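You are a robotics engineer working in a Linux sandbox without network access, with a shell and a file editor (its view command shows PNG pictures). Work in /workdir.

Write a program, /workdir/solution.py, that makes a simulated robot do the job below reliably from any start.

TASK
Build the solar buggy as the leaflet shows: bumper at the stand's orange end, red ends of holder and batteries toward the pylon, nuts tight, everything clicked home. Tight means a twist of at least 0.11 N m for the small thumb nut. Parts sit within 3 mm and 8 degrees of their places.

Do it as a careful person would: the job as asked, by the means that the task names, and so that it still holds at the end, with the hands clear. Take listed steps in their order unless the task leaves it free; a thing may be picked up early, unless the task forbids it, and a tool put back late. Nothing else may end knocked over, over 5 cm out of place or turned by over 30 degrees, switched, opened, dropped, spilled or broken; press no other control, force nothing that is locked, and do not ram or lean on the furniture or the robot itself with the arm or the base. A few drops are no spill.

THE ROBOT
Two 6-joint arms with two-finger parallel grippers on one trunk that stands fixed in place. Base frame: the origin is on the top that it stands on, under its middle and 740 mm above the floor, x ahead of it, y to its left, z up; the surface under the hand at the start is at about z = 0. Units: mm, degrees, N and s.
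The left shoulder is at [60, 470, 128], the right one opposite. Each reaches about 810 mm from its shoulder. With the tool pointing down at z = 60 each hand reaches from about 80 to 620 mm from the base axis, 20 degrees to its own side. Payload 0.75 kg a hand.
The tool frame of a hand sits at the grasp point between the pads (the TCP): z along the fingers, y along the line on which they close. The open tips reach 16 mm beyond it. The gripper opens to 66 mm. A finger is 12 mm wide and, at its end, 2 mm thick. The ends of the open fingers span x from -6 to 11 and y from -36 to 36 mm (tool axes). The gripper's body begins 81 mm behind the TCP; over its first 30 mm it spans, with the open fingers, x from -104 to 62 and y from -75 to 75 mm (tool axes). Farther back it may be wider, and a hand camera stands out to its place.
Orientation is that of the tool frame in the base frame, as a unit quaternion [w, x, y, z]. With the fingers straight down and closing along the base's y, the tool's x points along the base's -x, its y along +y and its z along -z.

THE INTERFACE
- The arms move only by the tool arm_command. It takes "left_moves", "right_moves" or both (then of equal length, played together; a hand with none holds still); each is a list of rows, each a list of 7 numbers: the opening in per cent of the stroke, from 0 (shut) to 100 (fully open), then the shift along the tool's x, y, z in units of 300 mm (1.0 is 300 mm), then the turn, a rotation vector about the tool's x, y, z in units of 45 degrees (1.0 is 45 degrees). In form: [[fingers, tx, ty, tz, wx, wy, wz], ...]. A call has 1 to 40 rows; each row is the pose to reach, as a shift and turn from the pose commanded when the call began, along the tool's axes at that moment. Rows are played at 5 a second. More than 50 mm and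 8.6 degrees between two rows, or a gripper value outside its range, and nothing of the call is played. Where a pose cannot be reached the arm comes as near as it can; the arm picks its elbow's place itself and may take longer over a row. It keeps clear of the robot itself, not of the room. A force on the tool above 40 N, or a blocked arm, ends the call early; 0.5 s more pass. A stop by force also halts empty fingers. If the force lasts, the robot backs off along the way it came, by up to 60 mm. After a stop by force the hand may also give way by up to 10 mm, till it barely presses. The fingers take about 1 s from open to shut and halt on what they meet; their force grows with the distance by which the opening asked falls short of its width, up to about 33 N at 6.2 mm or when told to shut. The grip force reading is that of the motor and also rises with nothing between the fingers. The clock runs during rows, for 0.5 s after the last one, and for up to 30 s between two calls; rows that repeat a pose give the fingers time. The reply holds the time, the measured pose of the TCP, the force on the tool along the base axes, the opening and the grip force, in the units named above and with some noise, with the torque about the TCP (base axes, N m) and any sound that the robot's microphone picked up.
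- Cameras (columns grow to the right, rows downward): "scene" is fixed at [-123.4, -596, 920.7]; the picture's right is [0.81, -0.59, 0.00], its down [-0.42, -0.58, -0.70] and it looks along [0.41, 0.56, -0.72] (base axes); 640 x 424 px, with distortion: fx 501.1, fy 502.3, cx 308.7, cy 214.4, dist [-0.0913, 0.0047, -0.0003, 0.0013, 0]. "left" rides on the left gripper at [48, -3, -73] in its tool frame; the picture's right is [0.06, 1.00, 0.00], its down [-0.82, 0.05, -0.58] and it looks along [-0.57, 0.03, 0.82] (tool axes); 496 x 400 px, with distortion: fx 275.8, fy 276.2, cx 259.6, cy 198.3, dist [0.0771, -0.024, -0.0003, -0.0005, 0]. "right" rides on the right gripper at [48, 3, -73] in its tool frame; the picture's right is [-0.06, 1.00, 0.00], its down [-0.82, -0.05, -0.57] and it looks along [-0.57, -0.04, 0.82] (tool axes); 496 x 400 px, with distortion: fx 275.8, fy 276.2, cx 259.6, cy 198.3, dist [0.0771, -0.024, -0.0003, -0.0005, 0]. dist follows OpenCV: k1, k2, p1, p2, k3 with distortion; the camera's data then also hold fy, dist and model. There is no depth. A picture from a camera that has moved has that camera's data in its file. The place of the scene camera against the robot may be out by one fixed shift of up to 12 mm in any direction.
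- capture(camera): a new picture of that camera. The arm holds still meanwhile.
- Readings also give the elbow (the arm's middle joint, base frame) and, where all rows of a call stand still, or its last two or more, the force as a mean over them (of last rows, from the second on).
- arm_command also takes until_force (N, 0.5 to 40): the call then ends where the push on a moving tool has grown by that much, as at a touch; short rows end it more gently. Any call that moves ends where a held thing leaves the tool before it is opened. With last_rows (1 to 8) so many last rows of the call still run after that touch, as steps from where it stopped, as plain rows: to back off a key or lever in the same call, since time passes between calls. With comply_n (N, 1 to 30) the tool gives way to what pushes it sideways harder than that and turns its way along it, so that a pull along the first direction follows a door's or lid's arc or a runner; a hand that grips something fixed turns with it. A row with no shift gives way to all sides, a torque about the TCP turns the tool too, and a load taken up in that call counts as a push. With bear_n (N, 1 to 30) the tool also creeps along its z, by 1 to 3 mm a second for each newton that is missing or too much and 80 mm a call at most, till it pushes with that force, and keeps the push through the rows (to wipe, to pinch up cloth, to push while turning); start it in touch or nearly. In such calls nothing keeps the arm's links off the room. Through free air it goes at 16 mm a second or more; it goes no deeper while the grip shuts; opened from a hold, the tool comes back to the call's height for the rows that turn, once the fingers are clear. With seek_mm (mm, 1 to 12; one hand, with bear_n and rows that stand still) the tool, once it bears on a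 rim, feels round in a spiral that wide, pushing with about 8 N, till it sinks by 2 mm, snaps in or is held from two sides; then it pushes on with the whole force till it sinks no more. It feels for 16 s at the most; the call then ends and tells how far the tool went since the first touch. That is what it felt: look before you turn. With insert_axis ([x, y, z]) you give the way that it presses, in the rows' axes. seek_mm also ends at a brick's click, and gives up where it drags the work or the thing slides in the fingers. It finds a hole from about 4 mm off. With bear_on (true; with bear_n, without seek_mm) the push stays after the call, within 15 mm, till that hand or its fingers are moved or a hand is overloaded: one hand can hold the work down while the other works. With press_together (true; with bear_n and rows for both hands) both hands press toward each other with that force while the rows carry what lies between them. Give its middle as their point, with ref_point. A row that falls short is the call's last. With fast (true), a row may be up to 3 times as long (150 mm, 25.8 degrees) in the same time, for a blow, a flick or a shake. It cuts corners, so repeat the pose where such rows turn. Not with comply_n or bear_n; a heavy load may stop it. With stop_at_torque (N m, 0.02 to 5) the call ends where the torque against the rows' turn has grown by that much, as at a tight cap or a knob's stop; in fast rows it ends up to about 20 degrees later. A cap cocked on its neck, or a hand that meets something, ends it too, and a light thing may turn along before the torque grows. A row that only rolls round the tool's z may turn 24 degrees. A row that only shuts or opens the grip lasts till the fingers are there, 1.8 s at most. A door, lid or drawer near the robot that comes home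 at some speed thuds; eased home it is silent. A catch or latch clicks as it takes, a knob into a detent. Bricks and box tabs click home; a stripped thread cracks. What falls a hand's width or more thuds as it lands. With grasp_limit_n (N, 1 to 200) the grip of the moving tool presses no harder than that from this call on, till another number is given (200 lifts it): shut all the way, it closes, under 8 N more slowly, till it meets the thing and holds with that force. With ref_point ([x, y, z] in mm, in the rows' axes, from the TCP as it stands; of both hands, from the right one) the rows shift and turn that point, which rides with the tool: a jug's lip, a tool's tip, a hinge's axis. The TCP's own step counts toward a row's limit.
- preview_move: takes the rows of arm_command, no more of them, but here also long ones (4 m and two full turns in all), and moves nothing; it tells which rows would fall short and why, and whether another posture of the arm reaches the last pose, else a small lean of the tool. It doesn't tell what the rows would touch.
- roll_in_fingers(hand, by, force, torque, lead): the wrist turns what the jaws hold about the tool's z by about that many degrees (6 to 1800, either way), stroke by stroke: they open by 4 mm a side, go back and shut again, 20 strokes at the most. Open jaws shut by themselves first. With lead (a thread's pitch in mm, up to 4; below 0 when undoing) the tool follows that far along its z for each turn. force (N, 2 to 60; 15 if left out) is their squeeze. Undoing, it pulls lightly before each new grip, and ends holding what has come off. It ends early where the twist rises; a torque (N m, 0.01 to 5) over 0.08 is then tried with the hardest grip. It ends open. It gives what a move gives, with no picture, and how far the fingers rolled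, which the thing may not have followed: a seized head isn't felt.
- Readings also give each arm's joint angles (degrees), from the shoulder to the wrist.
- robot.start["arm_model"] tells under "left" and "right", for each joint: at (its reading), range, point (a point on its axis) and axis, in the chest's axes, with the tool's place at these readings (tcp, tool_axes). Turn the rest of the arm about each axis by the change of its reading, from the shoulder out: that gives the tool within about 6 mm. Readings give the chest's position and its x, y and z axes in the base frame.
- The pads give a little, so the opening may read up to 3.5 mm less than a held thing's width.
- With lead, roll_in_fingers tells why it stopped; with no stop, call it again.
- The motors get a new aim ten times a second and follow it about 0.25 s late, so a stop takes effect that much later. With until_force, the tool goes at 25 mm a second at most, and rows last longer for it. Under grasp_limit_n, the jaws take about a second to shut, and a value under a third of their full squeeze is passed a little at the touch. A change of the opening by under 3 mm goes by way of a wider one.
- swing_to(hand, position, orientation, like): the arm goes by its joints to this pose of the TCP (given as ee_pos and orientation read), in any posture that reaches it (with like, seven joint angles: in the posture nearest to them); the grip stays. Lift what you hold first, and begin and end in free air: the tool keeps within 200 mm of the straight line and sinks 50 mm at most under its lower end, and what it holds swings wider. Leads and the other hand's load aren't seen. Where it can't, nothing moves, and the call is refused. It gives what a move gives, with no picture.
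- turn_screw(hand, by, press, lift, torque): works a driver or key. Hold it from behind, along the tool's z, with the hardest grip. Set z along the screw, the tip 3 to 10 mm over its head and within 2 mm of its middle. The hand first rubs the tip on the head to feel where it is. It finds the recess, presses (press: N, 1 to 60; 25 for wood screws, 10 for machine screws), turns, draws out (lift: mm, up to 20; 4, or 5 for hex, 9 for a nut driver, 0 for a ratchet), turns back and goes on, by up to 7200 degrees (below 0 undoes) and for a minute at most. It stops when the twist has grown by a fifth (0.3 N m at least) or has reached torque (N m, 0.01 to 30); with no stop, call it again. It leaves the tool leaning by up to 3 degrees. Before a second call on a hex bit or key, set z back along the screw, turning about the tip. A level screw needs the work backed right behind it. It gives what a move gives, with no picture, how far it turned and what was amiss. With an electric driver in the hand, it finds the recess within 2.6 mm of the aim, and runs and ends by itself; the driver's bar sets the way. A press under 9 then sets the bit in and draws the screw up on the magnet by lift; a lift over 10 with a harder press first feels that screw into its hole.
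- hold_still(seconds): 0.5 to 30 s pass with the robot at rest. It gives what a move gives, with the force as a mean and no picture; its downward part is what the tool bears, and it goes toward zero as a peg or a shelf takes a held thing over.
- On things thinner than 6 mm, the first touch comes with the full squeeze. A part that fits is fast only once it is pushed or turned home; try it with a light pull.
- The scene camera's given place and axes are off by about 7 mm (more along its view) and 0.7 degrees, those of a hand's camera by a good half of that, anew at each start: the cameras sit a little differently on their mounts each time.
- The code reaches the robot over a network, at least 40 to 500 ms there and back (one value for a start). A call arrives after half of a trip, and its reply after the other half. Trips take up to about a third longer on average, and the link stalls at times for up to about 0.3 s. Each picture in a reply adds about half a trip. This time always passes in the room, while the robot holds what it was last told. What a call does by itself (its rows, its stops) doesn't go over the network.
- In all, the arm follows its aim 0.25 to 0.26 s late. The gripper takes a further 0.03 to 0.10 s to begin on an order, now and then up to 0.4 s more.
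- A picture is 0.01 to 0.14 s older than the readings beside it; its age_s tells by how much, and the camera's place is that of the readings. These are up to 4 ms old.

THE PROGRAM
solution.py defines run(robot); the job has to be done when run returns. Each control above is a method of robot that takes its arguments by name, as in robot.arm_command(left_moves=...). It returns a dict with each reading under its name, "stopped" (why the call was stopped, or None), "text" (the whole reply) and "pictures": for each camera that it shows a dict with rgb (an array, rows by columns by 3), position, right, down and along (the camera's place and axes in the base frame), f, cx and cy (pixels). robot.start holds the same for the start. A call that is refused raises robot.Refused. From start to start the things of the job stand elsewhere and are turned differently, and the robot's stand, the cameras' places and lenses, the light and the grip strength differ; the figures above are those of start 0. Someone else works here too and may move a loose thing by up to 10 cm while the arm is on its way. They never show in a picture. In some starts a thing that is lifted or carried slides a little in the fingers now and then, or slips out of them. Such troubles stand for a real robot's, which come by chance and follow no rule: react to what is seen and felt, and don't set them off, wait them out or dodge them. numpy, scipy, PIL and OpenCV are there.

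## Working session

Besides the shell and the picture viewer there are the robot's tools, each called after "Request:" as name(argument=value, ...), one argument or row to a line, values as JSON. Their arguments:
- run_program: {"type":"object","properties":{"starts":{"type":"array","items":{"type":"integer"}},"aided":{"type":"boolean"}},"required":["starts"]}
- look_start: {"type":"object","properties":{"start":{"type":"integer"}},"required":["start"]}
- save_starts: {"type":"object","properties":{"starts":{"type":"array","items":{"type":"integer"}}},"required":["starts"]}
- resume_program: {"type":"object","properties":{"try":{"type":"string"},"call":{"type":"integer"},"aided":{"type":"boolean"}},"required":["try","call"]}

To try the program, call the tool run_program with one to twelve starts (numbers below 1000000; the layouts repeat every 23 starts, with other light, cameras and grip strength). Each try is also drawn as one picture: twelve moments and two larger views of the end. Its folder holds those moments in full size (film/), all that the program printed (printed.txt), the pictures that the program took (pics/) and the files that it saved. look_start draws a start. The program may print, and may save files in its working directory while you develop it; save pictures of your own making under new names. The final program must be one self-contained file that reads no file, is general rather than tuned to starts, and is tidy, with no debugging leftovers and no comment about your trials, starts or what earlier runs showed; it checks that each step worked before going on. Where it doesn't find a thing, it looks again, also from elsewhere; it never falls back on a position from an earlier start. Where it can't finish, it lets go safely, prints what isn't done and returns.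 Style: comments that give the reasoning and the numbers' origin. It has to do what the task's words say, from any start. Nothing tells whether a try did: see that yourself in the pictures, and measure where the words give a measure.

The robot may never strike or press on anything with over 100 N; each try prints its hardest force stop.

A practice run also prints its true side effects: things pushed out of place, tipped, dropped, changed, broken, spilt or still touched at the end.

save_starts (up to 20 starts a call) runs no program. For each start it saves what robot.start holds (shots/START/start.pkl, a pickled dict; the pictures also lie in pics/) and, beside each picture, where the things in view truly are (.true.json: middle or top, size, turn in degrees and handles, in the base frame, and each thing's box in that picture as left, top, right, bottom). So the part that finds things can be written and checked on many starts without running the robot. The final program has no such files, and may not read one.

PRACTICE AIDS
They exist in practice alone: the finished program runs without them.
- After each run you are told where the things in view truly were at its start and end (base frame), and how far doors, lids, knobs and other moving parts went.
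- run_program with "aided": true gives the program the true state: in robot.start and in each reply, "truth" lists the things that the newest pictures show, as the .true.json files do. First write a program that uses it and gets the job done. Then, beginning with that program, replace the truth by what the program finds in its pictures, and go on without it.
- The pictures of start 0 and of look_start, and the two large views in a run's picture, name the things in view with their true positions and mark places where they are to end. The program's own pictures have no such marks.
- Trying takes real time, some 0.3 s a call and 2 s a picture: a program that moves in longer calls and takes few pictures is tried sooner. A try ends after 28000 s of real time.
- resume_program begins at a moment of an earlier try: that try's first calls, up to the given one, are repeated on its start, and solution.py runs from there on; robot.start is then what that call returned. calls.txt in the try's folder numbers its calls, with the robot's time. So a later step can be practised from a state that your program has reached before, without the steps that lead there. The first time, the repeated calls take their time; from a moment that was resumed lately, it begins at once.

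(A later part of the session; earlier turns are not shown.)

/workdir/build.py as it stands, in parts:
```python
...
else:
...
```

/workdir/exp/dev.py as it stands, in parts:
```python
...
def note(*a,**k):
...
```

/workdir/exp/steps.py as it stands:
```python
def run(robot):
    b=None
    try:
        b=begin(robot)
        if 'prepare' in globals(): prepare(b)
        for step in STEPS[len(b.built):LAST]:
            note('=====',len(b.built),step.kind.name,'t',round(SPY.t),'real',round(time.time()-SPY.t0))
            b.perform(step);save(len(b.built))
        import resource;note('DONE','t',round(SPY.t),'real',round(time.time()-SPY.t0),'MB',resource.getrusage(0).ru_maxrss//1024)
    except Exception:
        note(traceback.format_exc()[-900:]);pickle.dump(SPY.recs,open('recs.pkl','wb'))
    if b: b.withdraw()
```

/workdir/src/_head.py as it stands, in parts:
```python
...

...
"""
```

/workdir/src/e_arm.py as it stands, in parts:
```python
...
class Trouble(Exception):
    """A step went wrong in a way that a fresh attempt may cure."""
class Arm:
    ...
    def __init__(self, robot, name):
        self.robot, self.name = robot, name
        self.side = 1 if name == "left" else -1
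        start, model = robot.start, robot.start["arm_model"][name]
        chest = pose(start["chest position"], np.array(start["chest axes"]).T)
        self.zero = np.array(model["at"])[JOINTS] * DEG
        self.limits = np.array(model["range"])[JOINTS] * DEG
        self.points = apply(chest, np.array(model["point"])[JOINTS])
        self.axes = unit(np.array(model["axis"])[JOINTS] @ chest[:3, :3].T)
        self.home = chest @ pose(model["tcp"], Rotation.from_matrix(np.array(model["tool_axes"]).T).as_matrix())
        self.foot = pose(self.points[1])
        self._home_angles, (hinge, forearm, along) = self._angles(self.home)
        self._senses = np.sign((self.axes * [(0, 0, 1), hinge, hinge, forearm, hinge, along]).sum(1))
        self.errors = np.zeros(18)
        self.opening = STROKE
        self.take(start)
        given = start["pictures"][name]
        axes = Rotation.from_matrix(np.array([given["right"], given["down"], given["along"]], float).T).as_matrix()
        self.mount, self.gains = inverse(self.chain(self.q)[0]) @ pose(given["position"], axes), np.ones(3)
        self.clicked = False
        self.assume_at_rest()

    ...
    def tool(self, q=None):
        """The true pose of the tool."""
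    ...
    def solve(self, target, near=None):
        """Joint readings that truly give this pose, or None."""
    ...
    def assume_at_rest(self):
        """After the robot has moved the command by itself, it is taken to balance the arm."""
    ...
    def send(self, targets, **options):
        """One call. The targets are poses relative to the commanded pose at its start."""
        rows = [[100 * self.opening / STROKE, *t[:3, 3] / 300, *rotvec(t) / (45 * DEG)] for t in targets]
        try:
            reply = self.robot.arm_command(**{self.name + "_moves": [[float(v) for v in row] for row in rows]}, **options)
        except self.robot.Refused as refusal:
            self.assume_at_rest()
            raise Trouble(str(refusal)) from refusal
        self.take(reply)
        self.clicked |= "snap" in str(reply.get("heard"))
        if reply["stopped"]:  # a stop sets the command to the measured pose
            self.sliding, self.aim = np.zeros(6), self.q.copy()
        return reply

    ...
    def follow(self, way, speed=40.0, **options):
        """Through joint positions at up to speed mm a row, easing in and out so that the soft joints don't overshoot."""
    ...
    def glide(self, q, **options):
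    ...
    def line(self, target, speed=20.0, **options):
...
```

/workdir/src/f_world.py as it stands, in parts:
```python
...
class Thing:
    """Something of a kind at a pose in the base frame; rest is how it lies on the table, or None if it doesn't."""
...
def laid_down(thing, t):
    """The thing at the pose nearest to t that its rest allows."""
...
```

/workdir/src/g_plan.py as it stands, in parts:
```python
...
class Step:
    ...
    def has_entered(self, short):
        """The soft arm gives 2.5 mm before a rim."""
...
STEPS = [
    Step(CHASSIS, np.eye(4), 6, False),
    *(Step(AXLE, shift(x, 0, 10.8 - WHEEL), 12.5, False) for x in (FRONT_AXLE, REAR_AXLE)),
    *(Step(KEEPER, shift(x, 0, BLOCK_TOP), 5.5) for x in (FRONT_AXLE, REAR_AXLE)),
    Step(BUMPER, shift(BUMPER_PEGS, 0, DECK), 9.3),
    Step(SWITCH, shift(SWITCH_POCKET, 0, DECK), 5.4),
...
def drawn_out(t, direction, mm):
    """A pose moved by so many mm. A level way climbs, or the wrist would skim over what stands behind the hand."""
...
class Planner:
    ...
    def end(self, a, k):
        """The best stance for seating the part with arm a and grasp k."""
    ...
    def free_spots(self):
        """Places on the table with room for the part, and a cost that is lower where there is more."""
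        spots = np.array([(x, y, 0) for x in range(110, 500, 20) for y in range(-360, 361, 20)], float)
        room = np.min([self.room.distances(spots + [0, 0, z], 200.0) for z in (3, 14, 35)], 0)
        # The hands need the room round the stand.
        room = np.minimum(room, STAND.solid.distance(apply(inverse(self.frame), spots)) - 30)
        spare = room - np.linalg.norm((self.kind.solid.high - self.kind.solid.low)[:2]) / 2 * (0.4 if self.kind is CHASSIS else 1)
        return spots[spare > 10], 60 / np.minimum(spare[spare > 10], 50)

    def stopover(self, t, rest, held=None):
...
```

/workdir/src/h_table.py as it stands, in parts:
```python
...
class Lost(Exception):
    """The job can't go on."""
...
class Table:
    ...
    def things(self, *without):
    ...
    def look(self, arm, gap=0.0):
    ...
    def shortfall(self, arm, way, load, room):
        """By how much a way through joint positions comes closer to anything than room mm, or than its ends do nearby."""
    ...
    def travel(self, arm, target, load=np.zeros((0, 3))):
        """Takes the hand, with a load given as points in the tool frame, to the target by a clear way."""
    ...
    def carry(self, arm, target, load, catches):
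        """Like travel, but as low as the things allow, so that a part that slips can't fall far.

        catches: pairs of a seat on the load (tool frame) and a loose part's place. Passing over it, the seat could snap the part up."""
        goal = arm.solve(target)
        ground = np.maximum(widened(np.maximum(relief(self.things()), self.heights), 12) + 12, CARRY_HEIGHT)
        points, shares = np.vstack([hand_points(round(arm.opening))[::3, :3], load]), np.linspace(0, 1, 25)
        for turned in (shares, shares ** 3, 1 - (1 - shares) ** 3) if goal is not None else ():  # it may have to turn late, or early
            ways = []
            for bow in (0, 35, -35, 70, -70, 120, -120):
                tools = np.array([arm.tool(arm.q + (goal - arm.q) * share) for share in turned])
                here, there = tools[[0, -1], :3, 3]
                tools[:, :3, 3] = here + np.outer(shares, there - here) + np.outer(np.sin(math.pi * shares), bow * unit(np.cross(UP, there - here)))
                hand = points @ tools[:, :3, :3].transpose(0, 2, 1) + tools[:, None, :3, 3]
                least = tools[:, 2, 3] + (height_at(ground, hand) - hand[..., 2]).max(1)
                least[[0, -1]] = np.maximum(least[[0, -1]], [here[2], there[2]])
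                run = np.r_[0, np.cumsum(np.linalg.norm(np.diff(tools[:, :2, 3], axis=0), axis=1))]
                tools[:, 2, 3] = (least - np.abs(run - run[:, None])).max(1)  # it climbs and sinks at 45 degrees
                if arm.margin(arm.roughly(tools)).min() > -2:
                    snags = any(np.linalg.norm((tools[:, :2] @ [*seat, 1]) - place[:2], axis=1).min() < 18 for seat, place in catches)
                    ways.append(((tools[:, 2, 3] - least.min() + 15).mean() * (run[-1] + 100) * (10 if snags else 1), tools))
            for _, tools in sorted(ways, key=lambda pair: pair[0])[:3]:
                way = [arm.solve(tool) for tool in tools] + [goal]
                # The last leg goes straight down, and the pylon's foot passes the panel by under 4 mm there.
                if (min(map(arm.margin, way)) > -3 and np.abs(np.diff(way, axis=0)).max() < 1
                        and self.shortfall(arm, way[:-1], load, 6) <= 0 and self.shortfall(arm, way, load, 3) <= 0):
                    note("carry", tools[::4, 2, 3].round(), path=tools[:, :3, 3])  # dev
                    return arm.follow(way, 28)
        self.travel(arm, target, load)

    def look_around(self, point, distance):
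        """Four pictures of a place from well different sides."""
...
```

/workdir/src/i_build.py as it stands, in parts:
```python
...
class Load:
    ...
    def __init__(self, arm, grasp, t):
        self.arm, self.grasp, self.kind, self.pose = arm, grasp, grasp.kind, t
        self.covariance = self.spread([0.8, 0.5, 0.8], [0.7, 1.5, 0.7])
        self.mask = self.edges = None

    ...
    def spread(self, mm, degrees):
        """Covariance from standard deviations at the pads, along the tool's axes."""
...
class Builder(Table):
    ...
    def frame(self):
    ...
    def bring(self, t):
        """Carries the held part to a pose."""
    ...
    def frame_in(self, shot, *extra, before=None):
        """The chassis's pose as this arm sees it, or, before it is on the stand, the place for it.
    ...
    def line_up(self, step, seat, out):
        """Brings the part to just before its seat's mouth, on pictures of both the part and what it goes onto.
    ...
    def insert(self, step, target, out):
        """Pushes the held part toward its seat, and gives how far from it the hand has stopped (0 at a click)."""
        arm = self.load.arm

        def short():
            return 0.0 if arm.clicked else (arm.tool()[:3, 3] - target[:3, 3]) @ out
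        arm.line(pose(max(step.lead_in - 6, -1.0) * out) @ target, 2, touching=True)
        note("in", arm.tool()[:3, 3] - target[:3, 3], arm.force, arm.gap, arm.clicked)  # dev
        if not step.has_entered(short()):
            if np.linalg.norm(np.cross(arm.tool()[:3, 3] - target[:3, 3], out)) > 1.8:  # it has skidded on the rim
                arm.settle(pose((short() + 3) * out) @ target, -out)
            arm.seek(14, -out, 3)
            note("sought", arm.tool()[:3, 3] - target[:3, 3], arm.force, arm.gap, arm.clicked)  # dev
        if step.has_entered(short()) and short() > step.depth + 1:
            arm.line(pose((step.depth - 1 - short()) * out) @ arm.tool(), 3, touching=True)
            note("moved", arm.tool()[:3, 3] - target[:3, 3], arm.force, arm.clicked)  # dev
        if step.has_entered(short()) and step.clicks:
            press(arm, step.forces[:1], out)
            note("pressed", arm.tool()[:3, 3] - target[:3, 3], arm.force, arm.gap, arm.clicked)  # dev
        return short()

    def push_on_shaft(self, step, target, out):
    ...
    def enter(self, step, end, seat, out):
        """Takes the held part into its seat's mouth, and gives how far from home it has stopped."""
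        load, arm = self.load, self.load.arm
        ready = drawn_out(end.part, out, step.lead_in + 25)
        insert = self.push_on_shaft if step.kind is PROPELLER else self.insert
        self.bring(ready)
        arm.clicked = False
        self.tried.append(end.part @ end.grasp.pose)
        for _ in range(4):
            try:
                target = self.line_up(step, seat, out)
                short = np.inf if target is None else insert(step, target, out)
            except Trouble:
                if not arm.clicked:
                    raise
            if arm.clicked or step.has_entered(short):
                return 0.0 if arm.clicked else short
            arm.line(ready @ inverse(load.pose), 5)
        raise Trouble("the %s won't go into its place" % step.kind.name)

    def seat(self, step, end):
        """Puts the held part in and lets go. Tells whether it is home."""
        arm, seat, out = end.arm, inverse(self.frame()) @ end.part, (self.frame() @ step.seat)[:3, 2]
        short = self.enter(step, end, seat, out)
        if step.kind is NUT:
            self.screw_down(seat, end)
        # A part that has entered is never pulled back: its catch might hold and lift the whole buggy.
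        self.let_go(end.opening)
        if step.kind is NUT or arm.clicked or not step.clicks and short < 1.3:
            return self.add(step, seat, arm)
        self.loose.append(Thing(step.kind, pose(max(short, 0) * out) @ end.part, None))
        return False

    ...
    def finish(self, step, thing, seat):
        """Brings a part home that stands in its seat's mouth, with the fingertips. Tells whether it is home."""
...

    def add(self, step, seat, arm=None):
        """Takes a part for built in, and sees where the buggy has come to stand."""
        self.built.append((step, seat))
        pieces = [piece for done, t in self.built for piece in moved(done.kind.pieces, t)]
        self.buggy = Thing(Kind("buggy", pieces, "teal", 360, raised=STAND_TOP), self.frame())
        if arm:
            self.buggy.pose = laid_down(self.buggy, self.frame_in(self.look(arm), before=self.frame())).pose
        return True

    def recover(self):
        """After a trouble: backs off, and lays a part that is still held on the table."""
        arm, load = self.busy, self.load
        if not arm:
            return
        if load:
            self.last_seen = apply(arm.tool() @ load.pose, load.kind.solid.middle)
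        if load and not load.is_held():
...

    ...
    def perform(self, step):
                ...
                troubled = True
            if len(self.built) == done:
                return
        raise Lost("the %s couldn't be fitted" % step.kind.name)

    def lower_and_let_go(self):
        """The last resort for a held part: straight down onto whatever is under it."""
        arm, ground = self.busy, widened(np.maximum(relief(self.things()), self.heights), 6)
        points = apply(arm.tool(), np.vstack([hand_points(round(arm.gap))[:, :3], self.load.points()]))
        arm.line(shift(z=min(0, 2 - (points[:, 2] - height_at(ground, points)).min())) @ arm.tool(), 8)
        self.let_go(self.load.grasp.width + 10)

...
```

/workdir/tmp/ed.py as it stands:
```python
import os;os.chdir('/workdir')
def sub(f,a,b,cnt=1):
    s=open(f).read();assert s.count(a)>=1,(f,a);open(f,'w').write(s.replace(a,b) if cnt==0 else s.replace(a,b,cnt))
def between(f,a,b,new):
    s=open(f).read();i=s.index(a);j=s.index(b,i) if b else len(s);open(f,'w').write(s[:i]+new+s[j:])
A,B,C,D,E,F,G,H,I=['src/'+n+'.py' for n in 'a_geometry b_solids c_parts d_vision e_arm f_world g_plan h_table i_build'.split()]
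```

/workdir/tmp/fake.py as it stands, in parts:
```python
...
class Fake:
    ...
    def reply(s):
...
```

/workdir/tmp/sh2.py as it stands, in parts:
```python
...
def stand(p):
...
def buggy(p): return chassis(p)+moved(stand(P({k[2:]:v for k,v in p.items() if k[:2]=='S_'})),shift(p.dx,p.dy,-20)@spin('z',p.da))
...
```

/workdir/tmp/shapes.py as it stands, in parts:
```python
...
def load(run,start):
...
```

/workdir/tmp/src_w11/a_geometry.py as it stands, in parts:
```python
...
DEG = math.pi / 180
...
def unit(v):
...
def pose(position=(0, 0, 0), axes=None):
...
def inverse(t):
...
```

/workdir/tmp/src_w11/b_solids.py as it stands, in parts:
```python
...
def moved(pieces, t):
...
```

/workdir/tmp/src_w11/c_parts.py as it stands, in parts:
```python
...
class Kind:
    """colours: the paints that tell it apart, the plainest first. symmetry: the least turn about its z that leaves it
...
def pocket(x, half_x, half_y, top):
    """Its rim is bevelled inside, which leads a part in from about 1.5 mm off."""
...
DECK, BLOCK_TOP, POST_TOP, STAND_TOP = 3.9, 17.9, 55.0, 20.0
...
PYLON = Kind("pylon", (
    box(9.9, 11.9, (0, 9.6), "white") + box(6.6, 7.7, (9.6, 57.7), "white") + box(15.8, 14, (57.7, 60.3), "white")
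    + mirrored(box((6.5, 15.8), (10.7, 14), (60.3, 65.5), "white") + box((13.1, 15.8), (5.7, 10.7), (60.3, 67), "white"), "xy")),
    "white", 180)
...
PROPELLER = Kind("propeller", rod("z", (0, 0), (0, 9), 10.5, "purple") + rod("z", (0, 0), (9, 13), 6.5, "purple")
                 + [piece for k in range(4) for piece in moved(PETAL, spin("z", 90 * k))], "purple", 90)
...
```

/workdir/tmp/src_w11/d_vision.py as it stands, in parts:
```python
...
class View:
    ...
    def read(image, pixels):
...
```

```bash
cd /workdir; python3 - <<'E'
import cv2,numpy as np,glob
fs=sorted(glob.glob('runs/036_start53/pics/2[45]*_*.png'))[-4:]
print(fs)
ims=[cv2.imread(f) for f in fs]
cv2.imwrite('tmp/m.png',np.vstack([np.hstack(ims[:2]),np.hstack(ims[2:4])]))
E
grep -n "bumper" runs/036_start53/log.txt | head -5 | cut -c1-160; cat exp/dev.py | head -90
```

```text
['runs/036_start53/pics/244_left.png', 'runs/036_start53/pics/249_left.png', 'runs/036_start53/pics/252_left.png', 'runs/036_start53/pics/254_left.png']
1:50 chart [('chassis', 443, 70), ('axle', 263, 364), ('axle', 212, 76), ('panel', 466, -165), ('propeller', 145, -198), ('keeper', 129, 308), ('keeper', 646, 3
111:214 ===== 5 bumper t 467 real 524
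112:214 plan bumper left 0.00 25.45 [477.37 283.63] [150.  40.] 26 26 [0. 0.] [ 0.   3.6 18. ]
123:232 plan bumper right seat 14.50 [148.42  37.66] [335.31 -64.97] 66.00 59.80 [20. 20.] [10.17  0.   20.92]
127:235 TROUBLE the bumper isn't where it was [162.9   12.15  71.59]

import os,pickle,time,zlib,base64,traceback
np.set_printoptions(precision=2,suppress=True,linewidth=250)
class Spy:
    def __init__(s,robot,n=0):
        s.robot,s.n,s.start,s.Refused,s.t,s.recs=robot,n,robot.start,robot.Refused,0,[];s.truth=[];s.log=open('log.txt','w');s.raw=open('raw.txt','w');s.t0=time.time()
    def __getattr__(s,name):
        def call(**k):
            r=getattr(s.robot,name)(**k);s.n+=1;s.truth=r.get('truth') or s.truth;s.t=r.get('time_s',s.t)
            if name!='capture':
                o={a:b for a,b in k.items() if not a.endswith('_moves')}
                s.raw.write(f"#{s.n} {name} {o} {[(a,len(b),np.round(b[-1],3).tolist()) for a,b in k.items() if a.endswith('_moves')]}\n{r.get('text')}\n");s.raw.flush()
                odd={a:b for a,b in r.items() if not a.startswith(('left','right','chest','time_s','text','pictures','truth')) and b}
                if r.get('stopped') or r.get('heard'): note('   !',r.get('heard') or '',(r.get('stopped') or '')[:150])
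            return r
        return call
SPY=None
def fmt(v):
    return f'{v:.2f}' if isinstance(v,(float,np.floating)) else str(np.round(v,2)+0) if isinstance(v,np.ndarray) else str(v)
def note(*a,**k):
    if SPY is None: return
    SPY.log.write(f'{SPY.n} '+' '.join(map(fmt,a))+'\n');SPY.log.flush()
    if k:
        if 'shot' in k: s=k.pop('shot');k.update(arm=s.arm.name,q=s.q,gap=s.gap)
        SPY.recs.append(dict(k,n=SPY.n,what=a[0],built=len(B.built),kind=STEPS[min(len(B.built),len(STEPS)-1)].kind.name))
ALLK={k.name:k for k in PARTS+[STAND]}
def dump(b):
    th=lambda t:(t.kind.name,t.pose,None if not t.rest else -1 if t.rest is t.kind.laid_out else t.kind.rests.index(t.rest))
    return dict(n=SPY.n,arms=[{k:v for k,v in a.__dict__.items() if k!='robot'} for a in b.arms],stand=th(b.stand),loose=[th(t) for t in b.loose],frame=b.frame(),
        leaflets=[(2*l.solid.high[1],l.pose) for l in b.leaflets],heights=b.heights.astype(np.uint8),built=[(STEPS.index(s),t) for s,t in b.built],busy=b.arms.index(b.busy) if b.busy else None)
def restore_builder(robot,d):
    b=Builder.__new__(Builder);b.robot=robot;b.arms=[]
    for v in d['arms']:
        a=Arm.__new__(Arm);a.__dict__.update(v);a.robot=robot;a.clicked=False;b.arms.append(a)
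    th=lambda n,p,r:Thing(ALLK[n],p,None if r is None else ALLK[n].laid_out if r<0 or (r==0 and n=='panel' and p[2,3]>6) else ALLK[n].rests[r])
    b.stand=th(*d['stand']);b.loose=[th(*x) for x in d['loose']];b.leaflets=[Thing(leaflet(w),p) for w,p in d['leaflets']]
    b.heights=d['heights'].astype(np.float32);b.layers=Room.layered(b.heights);b.built=[];b.buggy=None;b.busy=None if d['busy'] is None else b.arms[d['busy']]
    b.load=b.last_seen=None;b.tried=[]
    for i in d['built']: b.add(*((STEPS[i],STEPS[i].seat) if isinstance(i,int) else (STEPS[i[0]],i[1])))
    if b.buggy: b.buggy.pose=d['frame']
    return b
def save(name):
    pickle.dump(dump(B),open(f'state_{name}.pkl','wb'));pickle.dump(SPY.recs,open('recs.pkl','wb'))
def begin(robot):
    global SPY,B
    if STATE:
        d=pickle.loads(zlib.decompress(base64.b64decode(STATE[int(os.getcwd().split('start')[-1].split('_')[0])] if len(STATE)>1 else list(STATE.values())[0])));SPY=Spy(robot,d['n']);B=restore_builder(SPY,d)
    else:
        SPY=Spy(robot);B=Builder(SPY);B.survey();save(0)
        note('chart',[(t.kind.name,*t.pose[:2,3].round().astype(int).tolist()) for t in B.loose])
    return B
```

View /workdir/tmp/m.png

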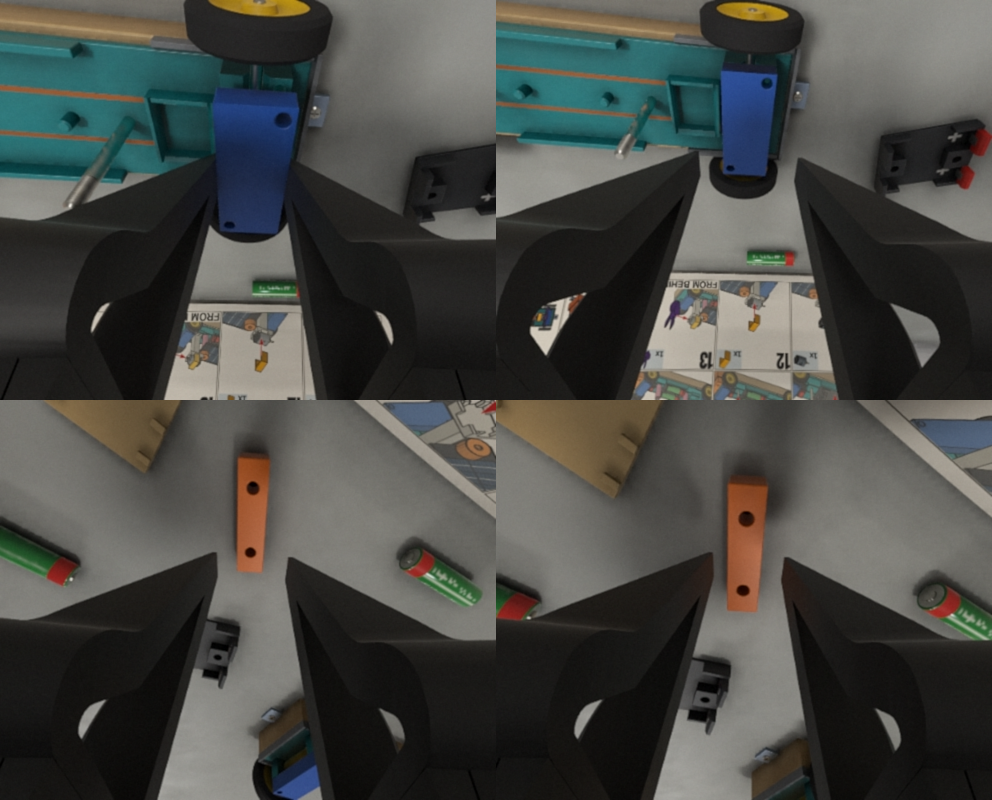

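```bash
cd /workdir; python3 - <<'E'
import cv2,numpy as np,glob
fs=sorted(glob.glob('runs/036_start53/pics/*_*.png'))[-4:]
ims=[cv2.imread(f) for f in fs]
cv2.imwrite('tmp/m.png',np.vstack([np.hstack(ims[:2]),np.hstack(ims[2:4])]))
E
for r in 034 036; do cat runs/${r}_*/log.txt | grep " plan " | grep -v seat | sed 's/  */ /g' | awk '{print $3,$4,$5,$6,$9,$10,$11}' ; done | head -60; grep -h "isn't where" runs/03[0-6]*/log.txt | wc -l
```

```text
spacer right 0.00 10.87 -126.06] [170. -60.]
keeper left 0.00 10.79 [150. 40.] 36
keeper left 0.00 13.65 [150. 60.] 66.00
bumper left 0.00 25.52 [150. 60.] 66.00
nut right 0.00 10.97 -203.5] [130. 0.]
propeller right 0.00 10.97 -414.96] [170. 0.]
bumper left 0.00 25.49 [130. 60.] 66.00
battery left 0.00 18.33 [150. 0.] 26
propeller right 0.00 10.97 -355.74] [170. 0.]
bumper left 0.00 25.62 [130. 60.] 26
battery left 0.00 18.94 [150. 0.] 22
keeper left 0.00 13.68 [190. 100.] 66.00
bumper left 0.00 25.58 [110. 100.] 66.00
nut right 0.00 11.01 -160.83] [130. 0.]
propeller right 0.00 11.26 -432.86] [170. 0.]
keeper left 0.00 10.76 [150. 0.] 36
bumper left 0.00 25.48 [130. 60.] 66.00
nut right 0.00 11.02 -179.64] [130. 0.]
propeller right 0.00 11.04 -313.88] [170. 0.]
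bumper left 0.00 25.51 [150. -20.] 66.00
battery right 0.00 27.71 [130. -60.] 53.80
propeller right 0.00 11.44 -363.38] [170. -60.]
keeper left 0.00 18.29 ] [130. 100.]
bumper left 0.00 25.47 [130. 60.] 66.00
nut right 0.00 10.99 -184.11] [130. 0.]
propeller right 0.00 10.99 -340.04] [170. 0.]
propeller right 0.00 11.00 -173.84] [170. 0.]
pylon right 0.00 11.08 [150. -20.] 43.60
bumper left 0.00 25.62 [110. 100.] 66.00
propeller right 0.00 11.72 -385.47] [ 130.
bumper left 0.00 25.44 [130. 60.] 66.00
nut right 0.00 10.90 -245.74] [130. 0.]
bumper left 0.00 25.65 [130. 60.] 66.00
holder left 0.00 12.11 [130. 80.] 27
battery left 0.00 17.75 [150. 40.] 26
propeller right 0.00 12.71 -453.89] [130. 100.]
keeper left drag 7.35 ] [568.03 389.1
bumper left 0.00 25.45 [150. 40.] 26
holder left 0.00 11.92 ] [150. 60.]
battery left 0.00 17.69 [150. 0.] 26
battery left 0.00 17.94 [150. 0.] 26
propeller right 0.00 11.73 -409.75] [150. 80.]
bumper left 0.00 25.63 [130. 60.] 26
switch right 0.00 12.66 -161.74] [110. -60.]
battery left 0.00 17.83 [150. 20.] 26
propeller right 0.00 11.52 -362.64] [ 130.
pylon right 0.00 10.88 -171.13] [130. -60.]
keeper left 0.00 11.46 [130. 80.] 32
keeper left 0.00 10.87 [130. 80.] 36
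keeper left 0.00 18.97 [210. 120.] 66.00
bumper left 0.00 25.74 [130. 80.] 66.00
battery left 0.00 18.78 ] [130. 80.]
clip right 0.00 15.75 -367.64] [130. 20.]
propeller right 0.00 11.24 -320.91] [170. 0.]
keeper left 0.00 10.77 [150. 0.] 36
bumper left 0.00 25.55 [130. 60.] 66.00
battery left 0.00 25.29 [150. 0.] 62
propeller right 0.00 11.01 -457.51] [170. 40.]
bumper left 0.00 25.71 [130. 60.] 66.00
nut right 0.00 11.31 -270.6 ] [130.
39
```

View /workdir/tmp/m.png

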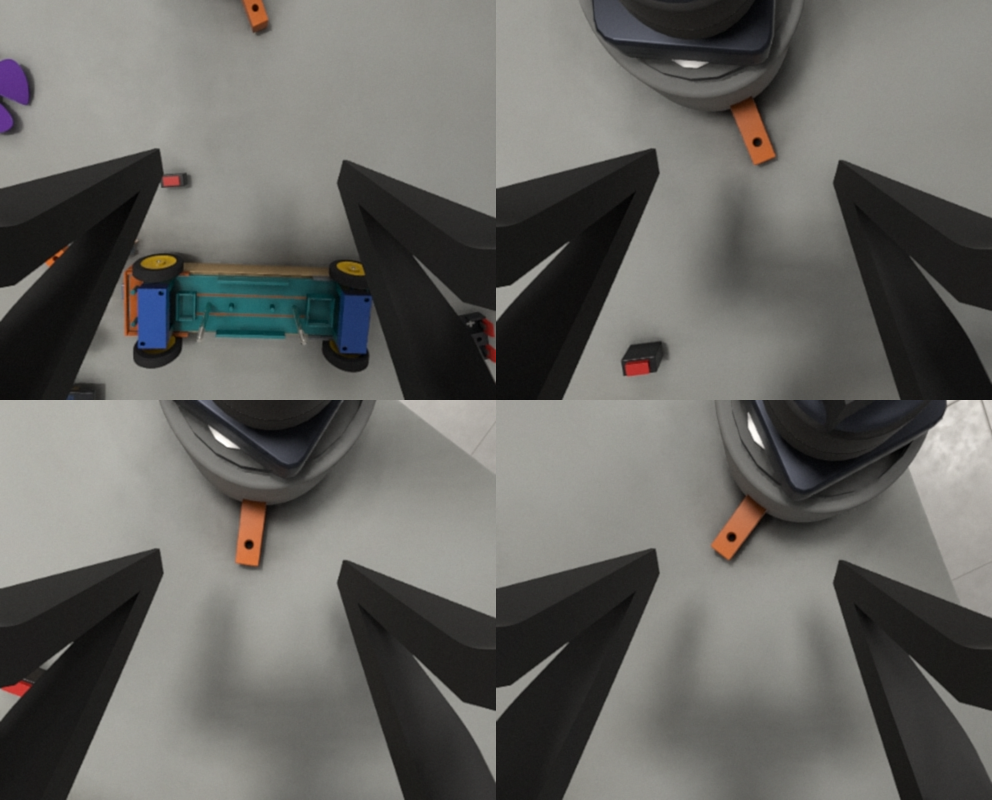

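```bash
cd /workdir/tmp; cp -r ../src src_w12; python3 - <<'E'
from ed import *
# carry: stop over the goal before going down
sub(H,'''                way = [arm.solve(tool) for tool in tools] + [goal]
                # The last leg goes straight down, and the pylon's foot passes the panel by under 4 mm there.
                if (min(map(arm.margin, way)) > -3 and np.abs(np.diff(way, axis=0)).max() < 1
                        and self.shortfall(arm, way[:-1], load, 6) <= 0 and self.shortfall(arm, way, load, 3) <= 0):
                    note("carry", tools[::4, 2, 3].round(), path=tools[:, :3, 3])  # dev
                    return arm.follow(way, 28)
''','''                way = [arm.solve(tool) for tool in tools] + [goal]
                if (min(map(arm.margin, way)) > -3 and np.abs(np.diff(way, axis=0)).max() < 1
                        and self.shortfall(arm, way[:-1], load, 6) <= 0 and self.shortfall(arm, way, load, 3) <= 0):
                    note("carry", tools[::4, 2, 3].round(), target[2, 3], path=tools[:, :3, 3])  # dev
                    # The lagging arm cuts corners, so it stops before the last leg, which leads straight down beside things.
                    arm.follow(way[:-1], 28)
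                    return arm.glide(goal, speed=10) if tools[-1, 2, 3] > target[2, 3] + 0.5 else None
''')
# stopover spots
sub(G,'''        return spots[spare > 10], 60 / np.minimum(spare[spare > 10], 50)
''','''        spots, spare = spots[spare > 10], spare[spare > 10]
        # Within 100 mm of the trunk a part is out of both hands' reach, so a margin is kept from there too.
        return spots, 60 / np.minimum(spare, 50) + np.maximum(200 - np.linalg.norm(spots, axis=1), 0) / 20
''')
# pop
sub(E,'''        self.clicked = False
        self.assume_at_rest()''','''        self.clicked = self.popped = False
        self.assume_at_rest()''')
sub(E,'''        self.clicked |= "snap" in str(reply.get("heard"))
''','''        self.clicked |= "snap" in str(reply.get("heard"))
        self.popped |= "pop" in str(reply.get("heard"))
''')
sub(I,'''        self.covariance = self.spread([0.8, 0.5, 0.8], [0.7, 1.5, 0.7])
''','''        # The pylon's foot is 62 mm from the pads and often hidden, so a doubtful fit mustn't swing it.
        self.covariance = self.spread([0.8, 0.5, 0.8], [0.5, 0.5, 0.7] if self.kind is PYLON else [0.7, 1.5, 0.7])
''')
sub(I,'''            note("pressed", arm.tool()[:3, 3] - target[:3, 3], arm.force, arm.gap, arm.clicked)  # dev
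        return short()
''','''            note("pressed", arm.tool()[:3, 3] - target[:3, 3], arm.force, arm.gap, arm.clicked)  # dev
        return np.inf if step.kind is PYLON and short() > 1.5 else short()  # let go half in, the pylon would topple
''')
between(I,'''        ready = drawn_out(end.part, out, step.lead_in + 25)''','''    def seat(self''','''        # The pylon's foot would pass the panel and a nut by under 4 mm, so it comes down a little behind its pocket.
        ready = pose(-5 * (step.kind is PYLON) * self.frame()[:3, 0]) @ drawn_out(end.part, out, step.lead_in + 25)
        insert = self.push_on_shaft if step.kind is PROPELLER else self.insert
        self.bring(ready)
        arm.clicked = False
        self.tried.append(end.part @ end.grasp.pose)
        # Along the pads a part's place is least certain, so after a miss it is offered to either side.
        aside, nudges = unit(np.cross(out, arm.tool()[:3, 1])) @ self.frame()[:3, :3], [0, 1.5, -1.5, 0]
        for _ in range(4):
            try:
                target = self.line_up(step, pose(nudges[0] * aside) @ seat, out)
                short = np.inf if target is None else insert(step, target, out)
                nudges = nudges[target is not None:]
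            except Trouble:
                if not arm.clicked:
                    raise
            if arm.clicked or step.has_entered(short):
                return 0.0 if arm.clicked else short
            arm.line(pose((step.lead_in + 6) * out) @ end.part @ inverse(load.pose), 5, rest=0)
            arm.line(ready @ inverse(load.pose), 8)
        raise Trouble("the %s won't go into its place" % step.kind.name)

''')
between(I,'''    def add(self, step, seat, arm=None):''','''    def recover(self''','''    def press_again(self):
        """A pop tells that a catch has let go, but not which. So each that can still be reached is pressed home once more."""
        built, loose = self.built, self.loose
        for step, seat in built:
            if step.clicks and step.kind is not PROPELLER:
                self.assemble([entry for entry in built if entry[0] is not step])
                self.loose = loose + [Thing(step.kind, self.frame() @ seat, None)]
                with contextlib.suppress(Trouble):
                    self.finish(step, self.loose[-1], seat)
        self.assemble(built)
        self.loose = loose

    def assemble(self, built):
        pieces = [piece for step, seat in built for piece in moved(step.kind.pieces, seat)]
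        self.built, self.buggy = built, Thing(Kind("buggy", pieces, "teal", 360, raised=STAND_TOP), self.frame())

    def add(self, step, seat, arm):
        """Takes a part for built in, and sees where the buggy has come to stand."""
        self.assemble(self.built + [(step, seat)])
        self.buggy.pose = laid_down(self.buggy, self.frame_in(self.look(arm), before=self.frame())).pose
        return True

''')
sub(I,'''            if len(self.built) == done:
                return
        raise Lost("the %s couldn't be fitted" % step.kind.name)
''','''            if len(self.built) == done:
                break
        else:
            raise Lost("the %s couldn't be fitted" % step.kind.name)
        if any(arm.popped for arm in self.arms):
            print("a catch has let go; pressing the parts home again")
            self.press_again()
            for arm in self.arms:
                arm.popped = False
''')
sub('exp/dev.py',"a.clicked=False;","a.clicked=a.popped=False;")
sub('exp/dev.py',"""    for i in d['built']: b.add(*((STEPS[i],STEPS[i].seat) if isinstance(i,int) else (STEPS[i[0]],i[1])))""","""    if d['built']: b.assemble([(STEPS[i],STEPS[i].seat) if isinstance(i,int) else (STEPS[i[0]],i[1]) for i in d['built']])""")
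E
grep -n "\.add(" *.py | head; cat dry.py | head -80; grep -n "def eased" -A8 ../src/e_arm.py | head -3
```

```text
p2.py:11:    for st in STEPS[:-1]: b.add(st,st.seat)
p3.py:4:    for st in STEPS[:-1]: b.add(st,st.seat)
p4.py:3:for st in STEPS[:-1]: b.add(st,st.seat)
x6.py:16:        if m.goal=='seat': b.add(step,inverse(b.frame())@m.end.part);return txt,True
x6.py:24:        if not ok: b.loose.remove(max([t for t in b.loose if t.kind is step.kind],key=lambda t:t.pose[0,3]));b.add(step,step.seat)
x9.py:13:        if not ok: b.loose=[t for t in keep if t is not th];b.add(step,step.seat)
# dry run of the dev solution on the kinematic stand-in, with fits that always agree
import sys,os,pickle
k=int(sys.argv[1]) if len(sys.argv)>1 else 0
from x6 import *
import fake
f=fake.Fake(k);os.chdir('/tmp');G={};exec(open('/workdir/solution.py').read(),G)
def survey(self):
    E,TW,TH,L,H=CH[k];T=[G['Thing'](G['ALLK'][n],p,*([None] if n=='battery' and p[2,3]>1 else [])) for n,p in TH];self.stand=T[0];self.loose=T[1:];self.leaflets=[G['Thing'](G['leaflet'](w),p) for w,p in L];self.heights=H;self.layers=G['Room'].layered(H)
    for a in self.arms:a.glide(a.solve(G['hand_pose'](a,*G['PARK'])))
G['Table'].survey=survey;G['STATE']=None
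G['fit']=lambda view,solid,guess,*a,**k:G['Fit'](guess,np.eye(6),.8,100)
G['Load'].has_slid=lambda *a:False
def loc(shots,kind,known,H,near=None): return .8,G['Thing'](kind,G['pose'](np.r_[near[:2],0])@LASTP[0],kind.rests[0])
LASTP=[np.eye(4)];G['locate']=loc
G['Shot'].colour_match=lambda *a:1.
og=G['Arm'].grip;opick=G['Builder'].pick;W=[0]
def pick(self,thing,start): W[0]=start.grasp.width;return opick(self,thing,start)
G['Builder'].pick=pick
oc=f.arm_command
def ac(**k):
    r=oc(**k)
    for n in ('left','right'):
        if r[n+'_finger_gap']<.1:r[n+'_finger_gap']=W[0]-1
    return r
f.arm_command=ac
G['run'](f);print(os.popen('grep -c . /tmp/log.txt; grep -A12 Traceback /tmp/log.txt; tail -n 12 /tmp/log.txt').read(),f.calls,round(f.t))
260:def eased(length):
261-    """Shares of a way that is so many full rows long, with slower rows at both ends."""
262-    count = math.ceil(length + 2)
```

```bash
cd /workdir/tmp; python3 - <<'E'
from ed import *
between(H,'''                    # The lagging arm cuts corners''','''        self.travel(arm, target, load)

    def look_around''','''                    # The lagging arm cuts corners, so the legs that lead straight up and down beside things are made apart.
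                    for leg, speed in ((way[:1], 15), (way[1:-1], 28), (way[-1:], 10)):
                        if np.abs(leg[-1] - arm.q).max() > 0.5 * DEG:
                            arm.follow(leg, speed)
                    return
''')
sub(I,'''        aside, nudges = unit(np.cross(out, arm.tool()[:3, 1])) @ self.frame()[:3, :3], [0, 1.5, -1.5, 0]
''','''        aside, misses = unit(np.cross(out, arm.tool()[:3, 1])) @ self.frame()[:3, :3], 0
''')
sub(I,"pose(nudges[0] * aside) @ seat","pose((0, 1.5, -1.5, 0)[misses] * aside) @ seat")
sub(I,"                nudges = nudges[target is not None:]\n","                misses += target is not None\n")
sub(I,'''            arm.line(pose((step.lead_in + 6) * out) @ end.part @ inverse(load.pose), 5, rest=0)
            arm.line(ready @ inverse(load.pose), 8)
''','''            arm.line(ready @ inverse(load.pose), 5)
''')
for f in ('tmp/x6.py','tmp/x9.py'):
    s=open(f).read()
    s=s.replace("b.add(step,inverse(b.frame())@m.end.part)","b.assemble(b.built+[(step,inverse(b.frame())@m.end.part)])").replace("b.add(step,step.seat)","b.assemble(b.built+[(step,step.seat)])")
    open(f,'w').write(s)
E
cd /workdir; export OMP_NUM_THREADS=1 OPENBLAS_NUM_THREADS=1; python3 build.py exp/steps.py 99; cd tmp; time python3 dry.py 17; grep -E "carry|plan" /tmp/log.txt | cut -c1-120 | tail -32; cat ../src/f_zstray.py
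```

```text
474
624 carry [ 71.  50.  91.  81.  75.  91. 115.] 115.16
627 steady
627 base 0.80 100 [0. 0. 0.] [0. 0. 0.]
630 base 0.80 100 [0. 0. 0.] [0. 0. 0.]
630 off [ 0.   10.48 -0.01] [ 0.    0.   -0.01]
632 peck [0. 0.] [-0.06  0.98  0.01] 0.00 False
633    ! snap 
633 press 11 [0 0 0] True
635 opened [0. 0. 0.] 33.00
637 base 0.80 100 [0. 0. 0.] [0. 0. 0.]
637 DONE t 1250 real 64 MB 250
637 travel 1 -0.10
 488 1255
201 carry [66. 56. 69. 46. 50. 85. 84.] 79.05
214 plan switch right seat 2.14 [ 400.84 -246.95] [ 332.34 -122.73] 34 34 [0. 0.] [ 3.6  0.  24.5]
223 carry [63. 45. 45. 63. 84. 84. 97.] 78.80
235 plan holder left seat 4.82 [458.6  141.45] [332.61 -59.93] 27 27 [10. 10.] [11.52  0.   18.66]
246 carry [ 64.  40.  39.  53.  83. 106. 106.] 75.36
259 plan battery left seat 8.84 [383.04 102.53] [349.63 -60.  ] 26 17.80 [ 0. 15.] [-3.6  0.  20. ]
270 carry [63. 40. 40. 40. 40. 50. 86.] 86.16
283 plan battery left 0.00 19.48 [573.94 329.36] [190.  80.] 26 26 [10. 10.] [-5.46  0.   17.21]
295 carry [63. 40. 43. 42. 41. 39. 39.] 39.35
302 plan battery right seat 8.40 [189.15  81.58] [315.6  -59.86] 26 17.80 [ 0. 15.] [ 3.6  0.  20. ]
313 carry [68. 41. 43. 44. 43. 68. 86.] 86.16
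326 plan spacer right seat 1.06 [ 182.87 -147.57] [ 332.43 -101.93] 26 26 [0. 0.] [ 1.8   3.12 34.  ]
335 carry [ 70.  54.  54.  54.  55.  91. 134.] 134.00
347 plan spacer right seat 1.33 [183.21   5.55] [332.79 -17.93] 26 26 [0. 0.] [-3.48 -0.93 34.  ]
358 carry [ 77.  54.  54.  56.  82. 108. 134.] 134.00
371 plan panel right seat 1.04 [ 478.49 -221.76] [332.61 -59.93] 66.00 66.00 [0. 0.] [-3.6  0.  12.7]
380 carry [ 68.  49.  42.  36.  66. 100. 113.] 112.70
394 plan nut right seat 1.01 [213.95 -38.19] [ 332.43 -101.93] 32.60 32.60 [0. 0.] [ 0.  0. 20.]
404 carry [ 61.  40.  40.  63.  86.  97. 120.] 120.00
437 plan nut right seat 1.18 [ 218.93 -201.1 ] [332.79 -17.93] 32.60 32.60 [0. 0.] [ 0.  0. 20.]
447 carry [ 54.  40.  40.  40.  40.  62. 120.] 120.00
489 plan pylon right seat 1.40 [ 109.98 -181.36] [332.9    6.07] 40 40 [0. 0.] [ 3.6  0.  62. ]
499 carry [ 96.  82.  82.  82.  82. 124. 151.] 118.70
522 plan motor right seat 5.64 [ 446.94 -355.21] [332.9    6.07] 31.80 31.80 [0. 0.] [ 3.6  0.  20.5]
533 carry [ 59.  44.  45.  41.  41.  86. 136.] 136.40
543 plan clip right 0.00 15.59 [ 590.2  -367.42] [210.   0.] 23.80 23.80 [0. 0.] [ 0.  -3.6 21. ]
564 plan clip left seat 3.55 [211.28   0.88] [332.9    6.07] 39 39 [0. 0.] [ 3.6  0.  25. ]
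574 carry [ 68.  45.  45.  45.  57. 106. 141.] 141.20
594 plan propeller right 0.00 11.84 [ 269.02 -320.79] [ 170. -100.] 33 33 [0. 0.] [ 3.24  1.58 24.4 ]
605 carry [55. 43. 43. 43. 43. 42. 44.] 44.40
612 plan propeller left seat 1.79 [ 170.36 -101.12] [332.97  23.57] 33 33 [ 0. 90.] [ 3.24  1.58 24.4 ]
624 carry [ 71.  50.  91.  81.  75.  91. 115.] 115.16


# --------------------------------------------------------------- stray parts
# A part that has fallen may lie any way up, and on anything. Its colours give the
# place and a rough pose; its edges, in several pictures together, give the exact one.

@functools.lru_cache(None)
def sprites(kind):
    """What a part shows from 200 directions: 100 points each, their paints and normals, and the area of a point."""
    solid, k = kind.solid, np.arange(200) + 0.5
    z, azimuth = 1 - k / 100, k * math.pi * (3 - 5 ** 0.5)
    sights, seen = np.c_[np.sqrt(1 - z * z) * np.cos(azimuth), np.sqrt(1 - z * z) * np.sin(azimuth), z], []
    shares = np.stack(np.meshgrid(*[(np.arange(22) + 0.5) / 22] * 2), -1).reshape(-1, 2)
    for sight in sights:
        across, eye = tipping(UP, sight)[:3, :2], solid.middle + 3000 * sight
        flat = (solid.corners - solid.middle) @ across
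        rays = unit(solid.middle + (flat.min(0) + shares * np.ptp(flat, axis=0)) @ across.T - eye)
        depth, paint, normal = solid.cast(eye, rays)
        hits = np.flatnonzero(np.isfinite(depth))
        some = hits[np.linspace(0, len(hits) - 1, 100).round().astype(int)]
        seen.append((eye + rays[some] * depth[some, None], paint[some], normal[some],
                     np.ptp(flat, axis=0).prod() * len(hits) / len(rays) / 100))
    return sights, *(np.array(v) for v in zip(*seen))


class Evidence:
    """Where a picture shows a part's colours (1), where it doesn't (-1), and where known things leave that open (0)."""

    def __init__(self, shot, kind, known):
        self.shot, self.kind, self.known = shot, kind, known
        self.maps = [np.float32(np.where(shot.view.matches(name), 1, -1) * (shot.view.free > 0) * ~shot.covered(known, 2, name))
                     for name in kind.colours]

    def depth(self):
        """How far the known things are, at every third pixel."""
        v, u = np.mgrid[1:self.maps[0].shape[0] + 2:3, 1:self.maps[0].shape[1] + 2:3]
        return cast(self.shot.scene(self.known), self.shot.view.rays(np.stack([u, v], -1)))[0].reshape(u.shape)

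    def vote(self, points):
        """A point that doesn't show the colours may be hidden, so that counts half."""
        pixels, in_view = self.shot.project(points)
        value = View.read(np.max(self.maps, 0), pixels)
        return in_view * np.maximum(value, value / 2)

    def agreement(self, poses):
        """For each pose of the part: the area of it that shows in the right colour, less the area that doesn't."""
        sights, points, paints, normals, areas = sprites(self.kind)
        eye, axes = self.shot.camera()[:3, 3], poses[:, :3, :3]
        side = (np.einsum("pij,pi->pj", axes, eye - poses[:, :3, 3] - axes @ self.kind.solid.middle) @ sights.T).argmax(1)
        points = points[side] @ axes.transpose(0, 2, 1) + poses[:, None, :3, 3]
        pixels, upward = self.shot.project(points)[0], np.einsum("pmj,pj->pm", normals[side], axes[:, 2])
        value = sum(View.read(image, pixels) * shows(name, paints[side], upward) for name, image in zip(self.kind.colours, self.maps))
        u, v = (np.clip(pixels[..., k] / 3, 0, self.depth.shape[1 - k] - 1).astype(int) for k in (0, 1))
        value *= np.linalg.norm(points - eye, axis=2) < self.depth[v, u] + 4
        return np.where(points[..., 2] < -1.5, -1, value).sum(1) * areas[side]


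def likely_places(evidence, kind, ground, clutter_heights, near):
    """Points where several pictures show the part's colours: above the clutter, and on or near the ground's heights."""
    step = 5.0 if near is not None else 8.0
    ranges = [(v - 160, v + 160) for v in near[:2]] if near is not None else [(30, 740), (-620, 620)]
    points = np.stack(np.meshgrid(*(np.arange(*r, step) for r in ranges + [(3, 125)]), indexing="ij"), -1)
    possible = ((points[..., 2] > height_at(widened(clutter_heights, 6), points))
                & (points[..., 2] < height_at(widened(ground, 15), points) + min(2 * kind.solid.radius, 70)))
    count = np.zeros(possible.shape)
    count[possible] = np.maximum(sum(e.vote(points[possible]) for e in evidence) - 1, 0)
    count = gaussian_filter(count, max(0.3 * kind.solid.radius / step, 0.8), mode="constant")
    least = count.max() / 8
    while count.max() > least:
        place = points[np.unravel_index(count.argmax(), count.shape)]
        count[np.linalg.norm(points - place, axis=3) < 1.5 * kind.solid.radius] = 0
        yield place


def rough_poses(evidence, kind, place):
    """The poses near a place that agree best with the colours, by climbing from many orientations."""
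    random, solid = np.random.default_rng(0), kind.solid

    def posed(axes, middles):
        poses = np.tile(np.eye(4), (len(axes), 1, 1))
        poses[:, :3, :3], poses[:, :3, 3] = axes, middles - axes @ solid.middle
        return poses, sum(e.agreement(poses) for e in evidence)
    lying = np.array([spin("z", yaw) @ rest.pose for rest in kind.rests if rest.stable for yaw in range(0, 360, 10)])
    axes = np.concatenate([Rotation.from_quat(random.normal(size=(1200, 4))).as_matrix()] + [lying[:, :3, :3]] * 4)
    middles = place + random.normal(size=(len(axes), 3)) * 0.12 * solid.radius
    middles[-len(lying):, 2] = lying[:, 2] @ [*solid.middle, 1]  # some are set right on the table
    poses, scores = posed(axes, middles)
    for size, count in zip(np.geomspace(1, 0.15, 10), (80, 80, 60, 60, 40, 40, 40, 30, 30, 30)):
        poses = poses[np.argsort(-scores)[:count]]
        steps = random.normal(size=(10, count, 6)) * size * np.repeat([1.5 + 0.08 * solid.radius, 10 * DEG], 3)
        steps[0] = 0
        axes = Rotation.from_rotvec(steps[..., 3:].reshape(-1, 3)).as_matrix() @ np.tile(poses[:, :3, :3], (10, 1, 1))
        poses, scores = posed(axes, (poses[:, :3, 3] + poses[:, :3, :3] @ solid.middle + steps[..., :3]).reshape(-1, 3))
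        best = scores.reshape(10, count).argmax(0) * count + np.arange(count)
        poses, scores = poses[best], scores[best]
    distinct = []
    for t in poses[np.argsort(-scores)]:
        if all(np.linalg.norm(twist_between(t, kind.nearest_twin(other, t))[3:]) > 25 * DEG for other in distinct):
            distinct.append(t)
    return distinct[:5]


def nearest_rest(thing):
    """The part laid into the stable rest that it is within 25 degrees and 6 mm of, or None."""
    kind = thing.kind
    for rest in kind.rests:
        for roll in [kind.rolled(a) for a in range(0, 360, 10)] if kind.axis else [np.eye(4)]:
            t = thing.pose @ roll
            middle = apply(rest.pose, kind.solid.middle)
            if rest.stable and angle_between(t[:3, :3] @ rest.pose[2, :3], UP) < 25 and abs(thing.centre()[2] - middle[2]) < 6:
                axes = tipping(t[:3, :3] @ rest.pose[2, :3], UP)[:3, :3] @ t[:3, :3]
                return Thing(kind, pose(np.r_[thing.centre()[:2], middle[2]] - axes @ kind.solid.middle, axes), rest)
    return None


def refine(shots, thing, others):
    """Fits a thing to several pictures together, each with its own small error. Gives its likeness in them."""
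    for mm, degrees in ((3, 8), (1.5, 4)):
        prior = np.linalg.inv(thing.spread(mm, degrees))
        normal, pull = prior.copy(), np.zeros(6)
        for shot in shots:
            found = shot.sight(thing, others, mm, degrees)
            if found.quality > 0.4:
                trust = np.linalg.inv(np.eye(6) + found.information @ spread(0.7, 0.3))
                normal += trust @ found.information
                pull += trust @ (found.information + prior) @ twist_between(thing.pose, shot.camera() @ found.pose)
        thing.pose = laid_down(thing, twisted(thing.pose, np.linalg.solve(normal, pull))).pose
    likenesses = sorted(shot.sight(thing, others, 0.8, 0.7).likeness for shot in shots)
    # Shadows or fingers may spoil a view or two.
    return np.mean(likenesses[-3:]) * (1 - 0.15 / len(likenesses))


def locate(shots, kind, known, clutter_heights, near=None):
    """The likeliest (likeness, thing) for a part that lies in any way, near a point or anywhere."""
    evidence, best = {shot: Evidence(shot, kind, known) for shot in shots}, (0.0, None)
    for _, thing in find(shots, kind, known)[:1]:
        views = clear_views(shots, thing, known, 5)
        best = (refine(views, thing, known) + 0.07, thing) if len(views) > 1 else best
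    ground = np.maximum(relief([thing for thing in known if thing.kind.name not in ("leaflet", "robot")]), clutter_heights)
    for place in itertools.islice(likely_places(evidence.values(), kind, ground, clutter_heights, near), 6):
        views = clear_views(shots, Thing(kind, pose(place - kind.solid.middle)), known, 5)
        for t in rough_poses([evidence[shot] for shot in views], kind, place) if len(views) > 1 else ():
            free = Thing(kind, kind.right_way_up(t), None)
            options = [(refine(views, free, known), free)]
            lying = nearest_rest(free)
            if lying:  # far more often than not, it lies plainly on the table, and upright
                options.append((refine(views, lying, known) + (0.05 if lying.rest.tilt else 0.07), lying))
            note("candidate", place, [(round(l, 2), round(angle_between(th.pose[:3, 2], UP)), *th.centre().round()) for l, th in options])  # dev
            best = max(best, *options, key=lambda pair: pair[0])
            if options[0][0] < best[0] - 0.3 or best[0] < 0.15:
                break
        if best[0] > 0.6 and np.linalg.norm(best[1].centre() - place) < 1.5 * kind.solid.radius:
            break
    return best
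real	1m4.585s
user	1m4.283s
sys	0m0.199s
```

```bash
cd /workdir; sed 's/            b.perform(step);save/            if len(b.built)=={69:15,70:7,71:18}.get(int(os.getcwd().split("start")[-1])): b.arms[0].popped=True\n            b.perform(step);save/' exp/steps.py > exp/steps_pop.py; cat exp/steps_pop.py | sed -n 5,10p; python3 build.py exp/steps_pop.py 99; python3 -m py_compile solution.py
```

```text
        if 'prepare' in globals(): prepare(b)
        for step in STEPS[len(b.built):LAST]:
            note('=====',len(b.built),step.kind.name,'t',round(SPY.t),'real',round(time.time()-SPY.t0))
            if len(b.built)=={69:15,70:7,71:18}.get(int(os.getcwd().split("start")[-1])): b.arms[0].popped=True
            b.perform(step);save(len(b.built))
        import resource;note('DONE','t',round(SPY.t),'real',round(time.time()-SPY.t0),'MB',resource.getrusage(0).ru_maxrss//1024)
```

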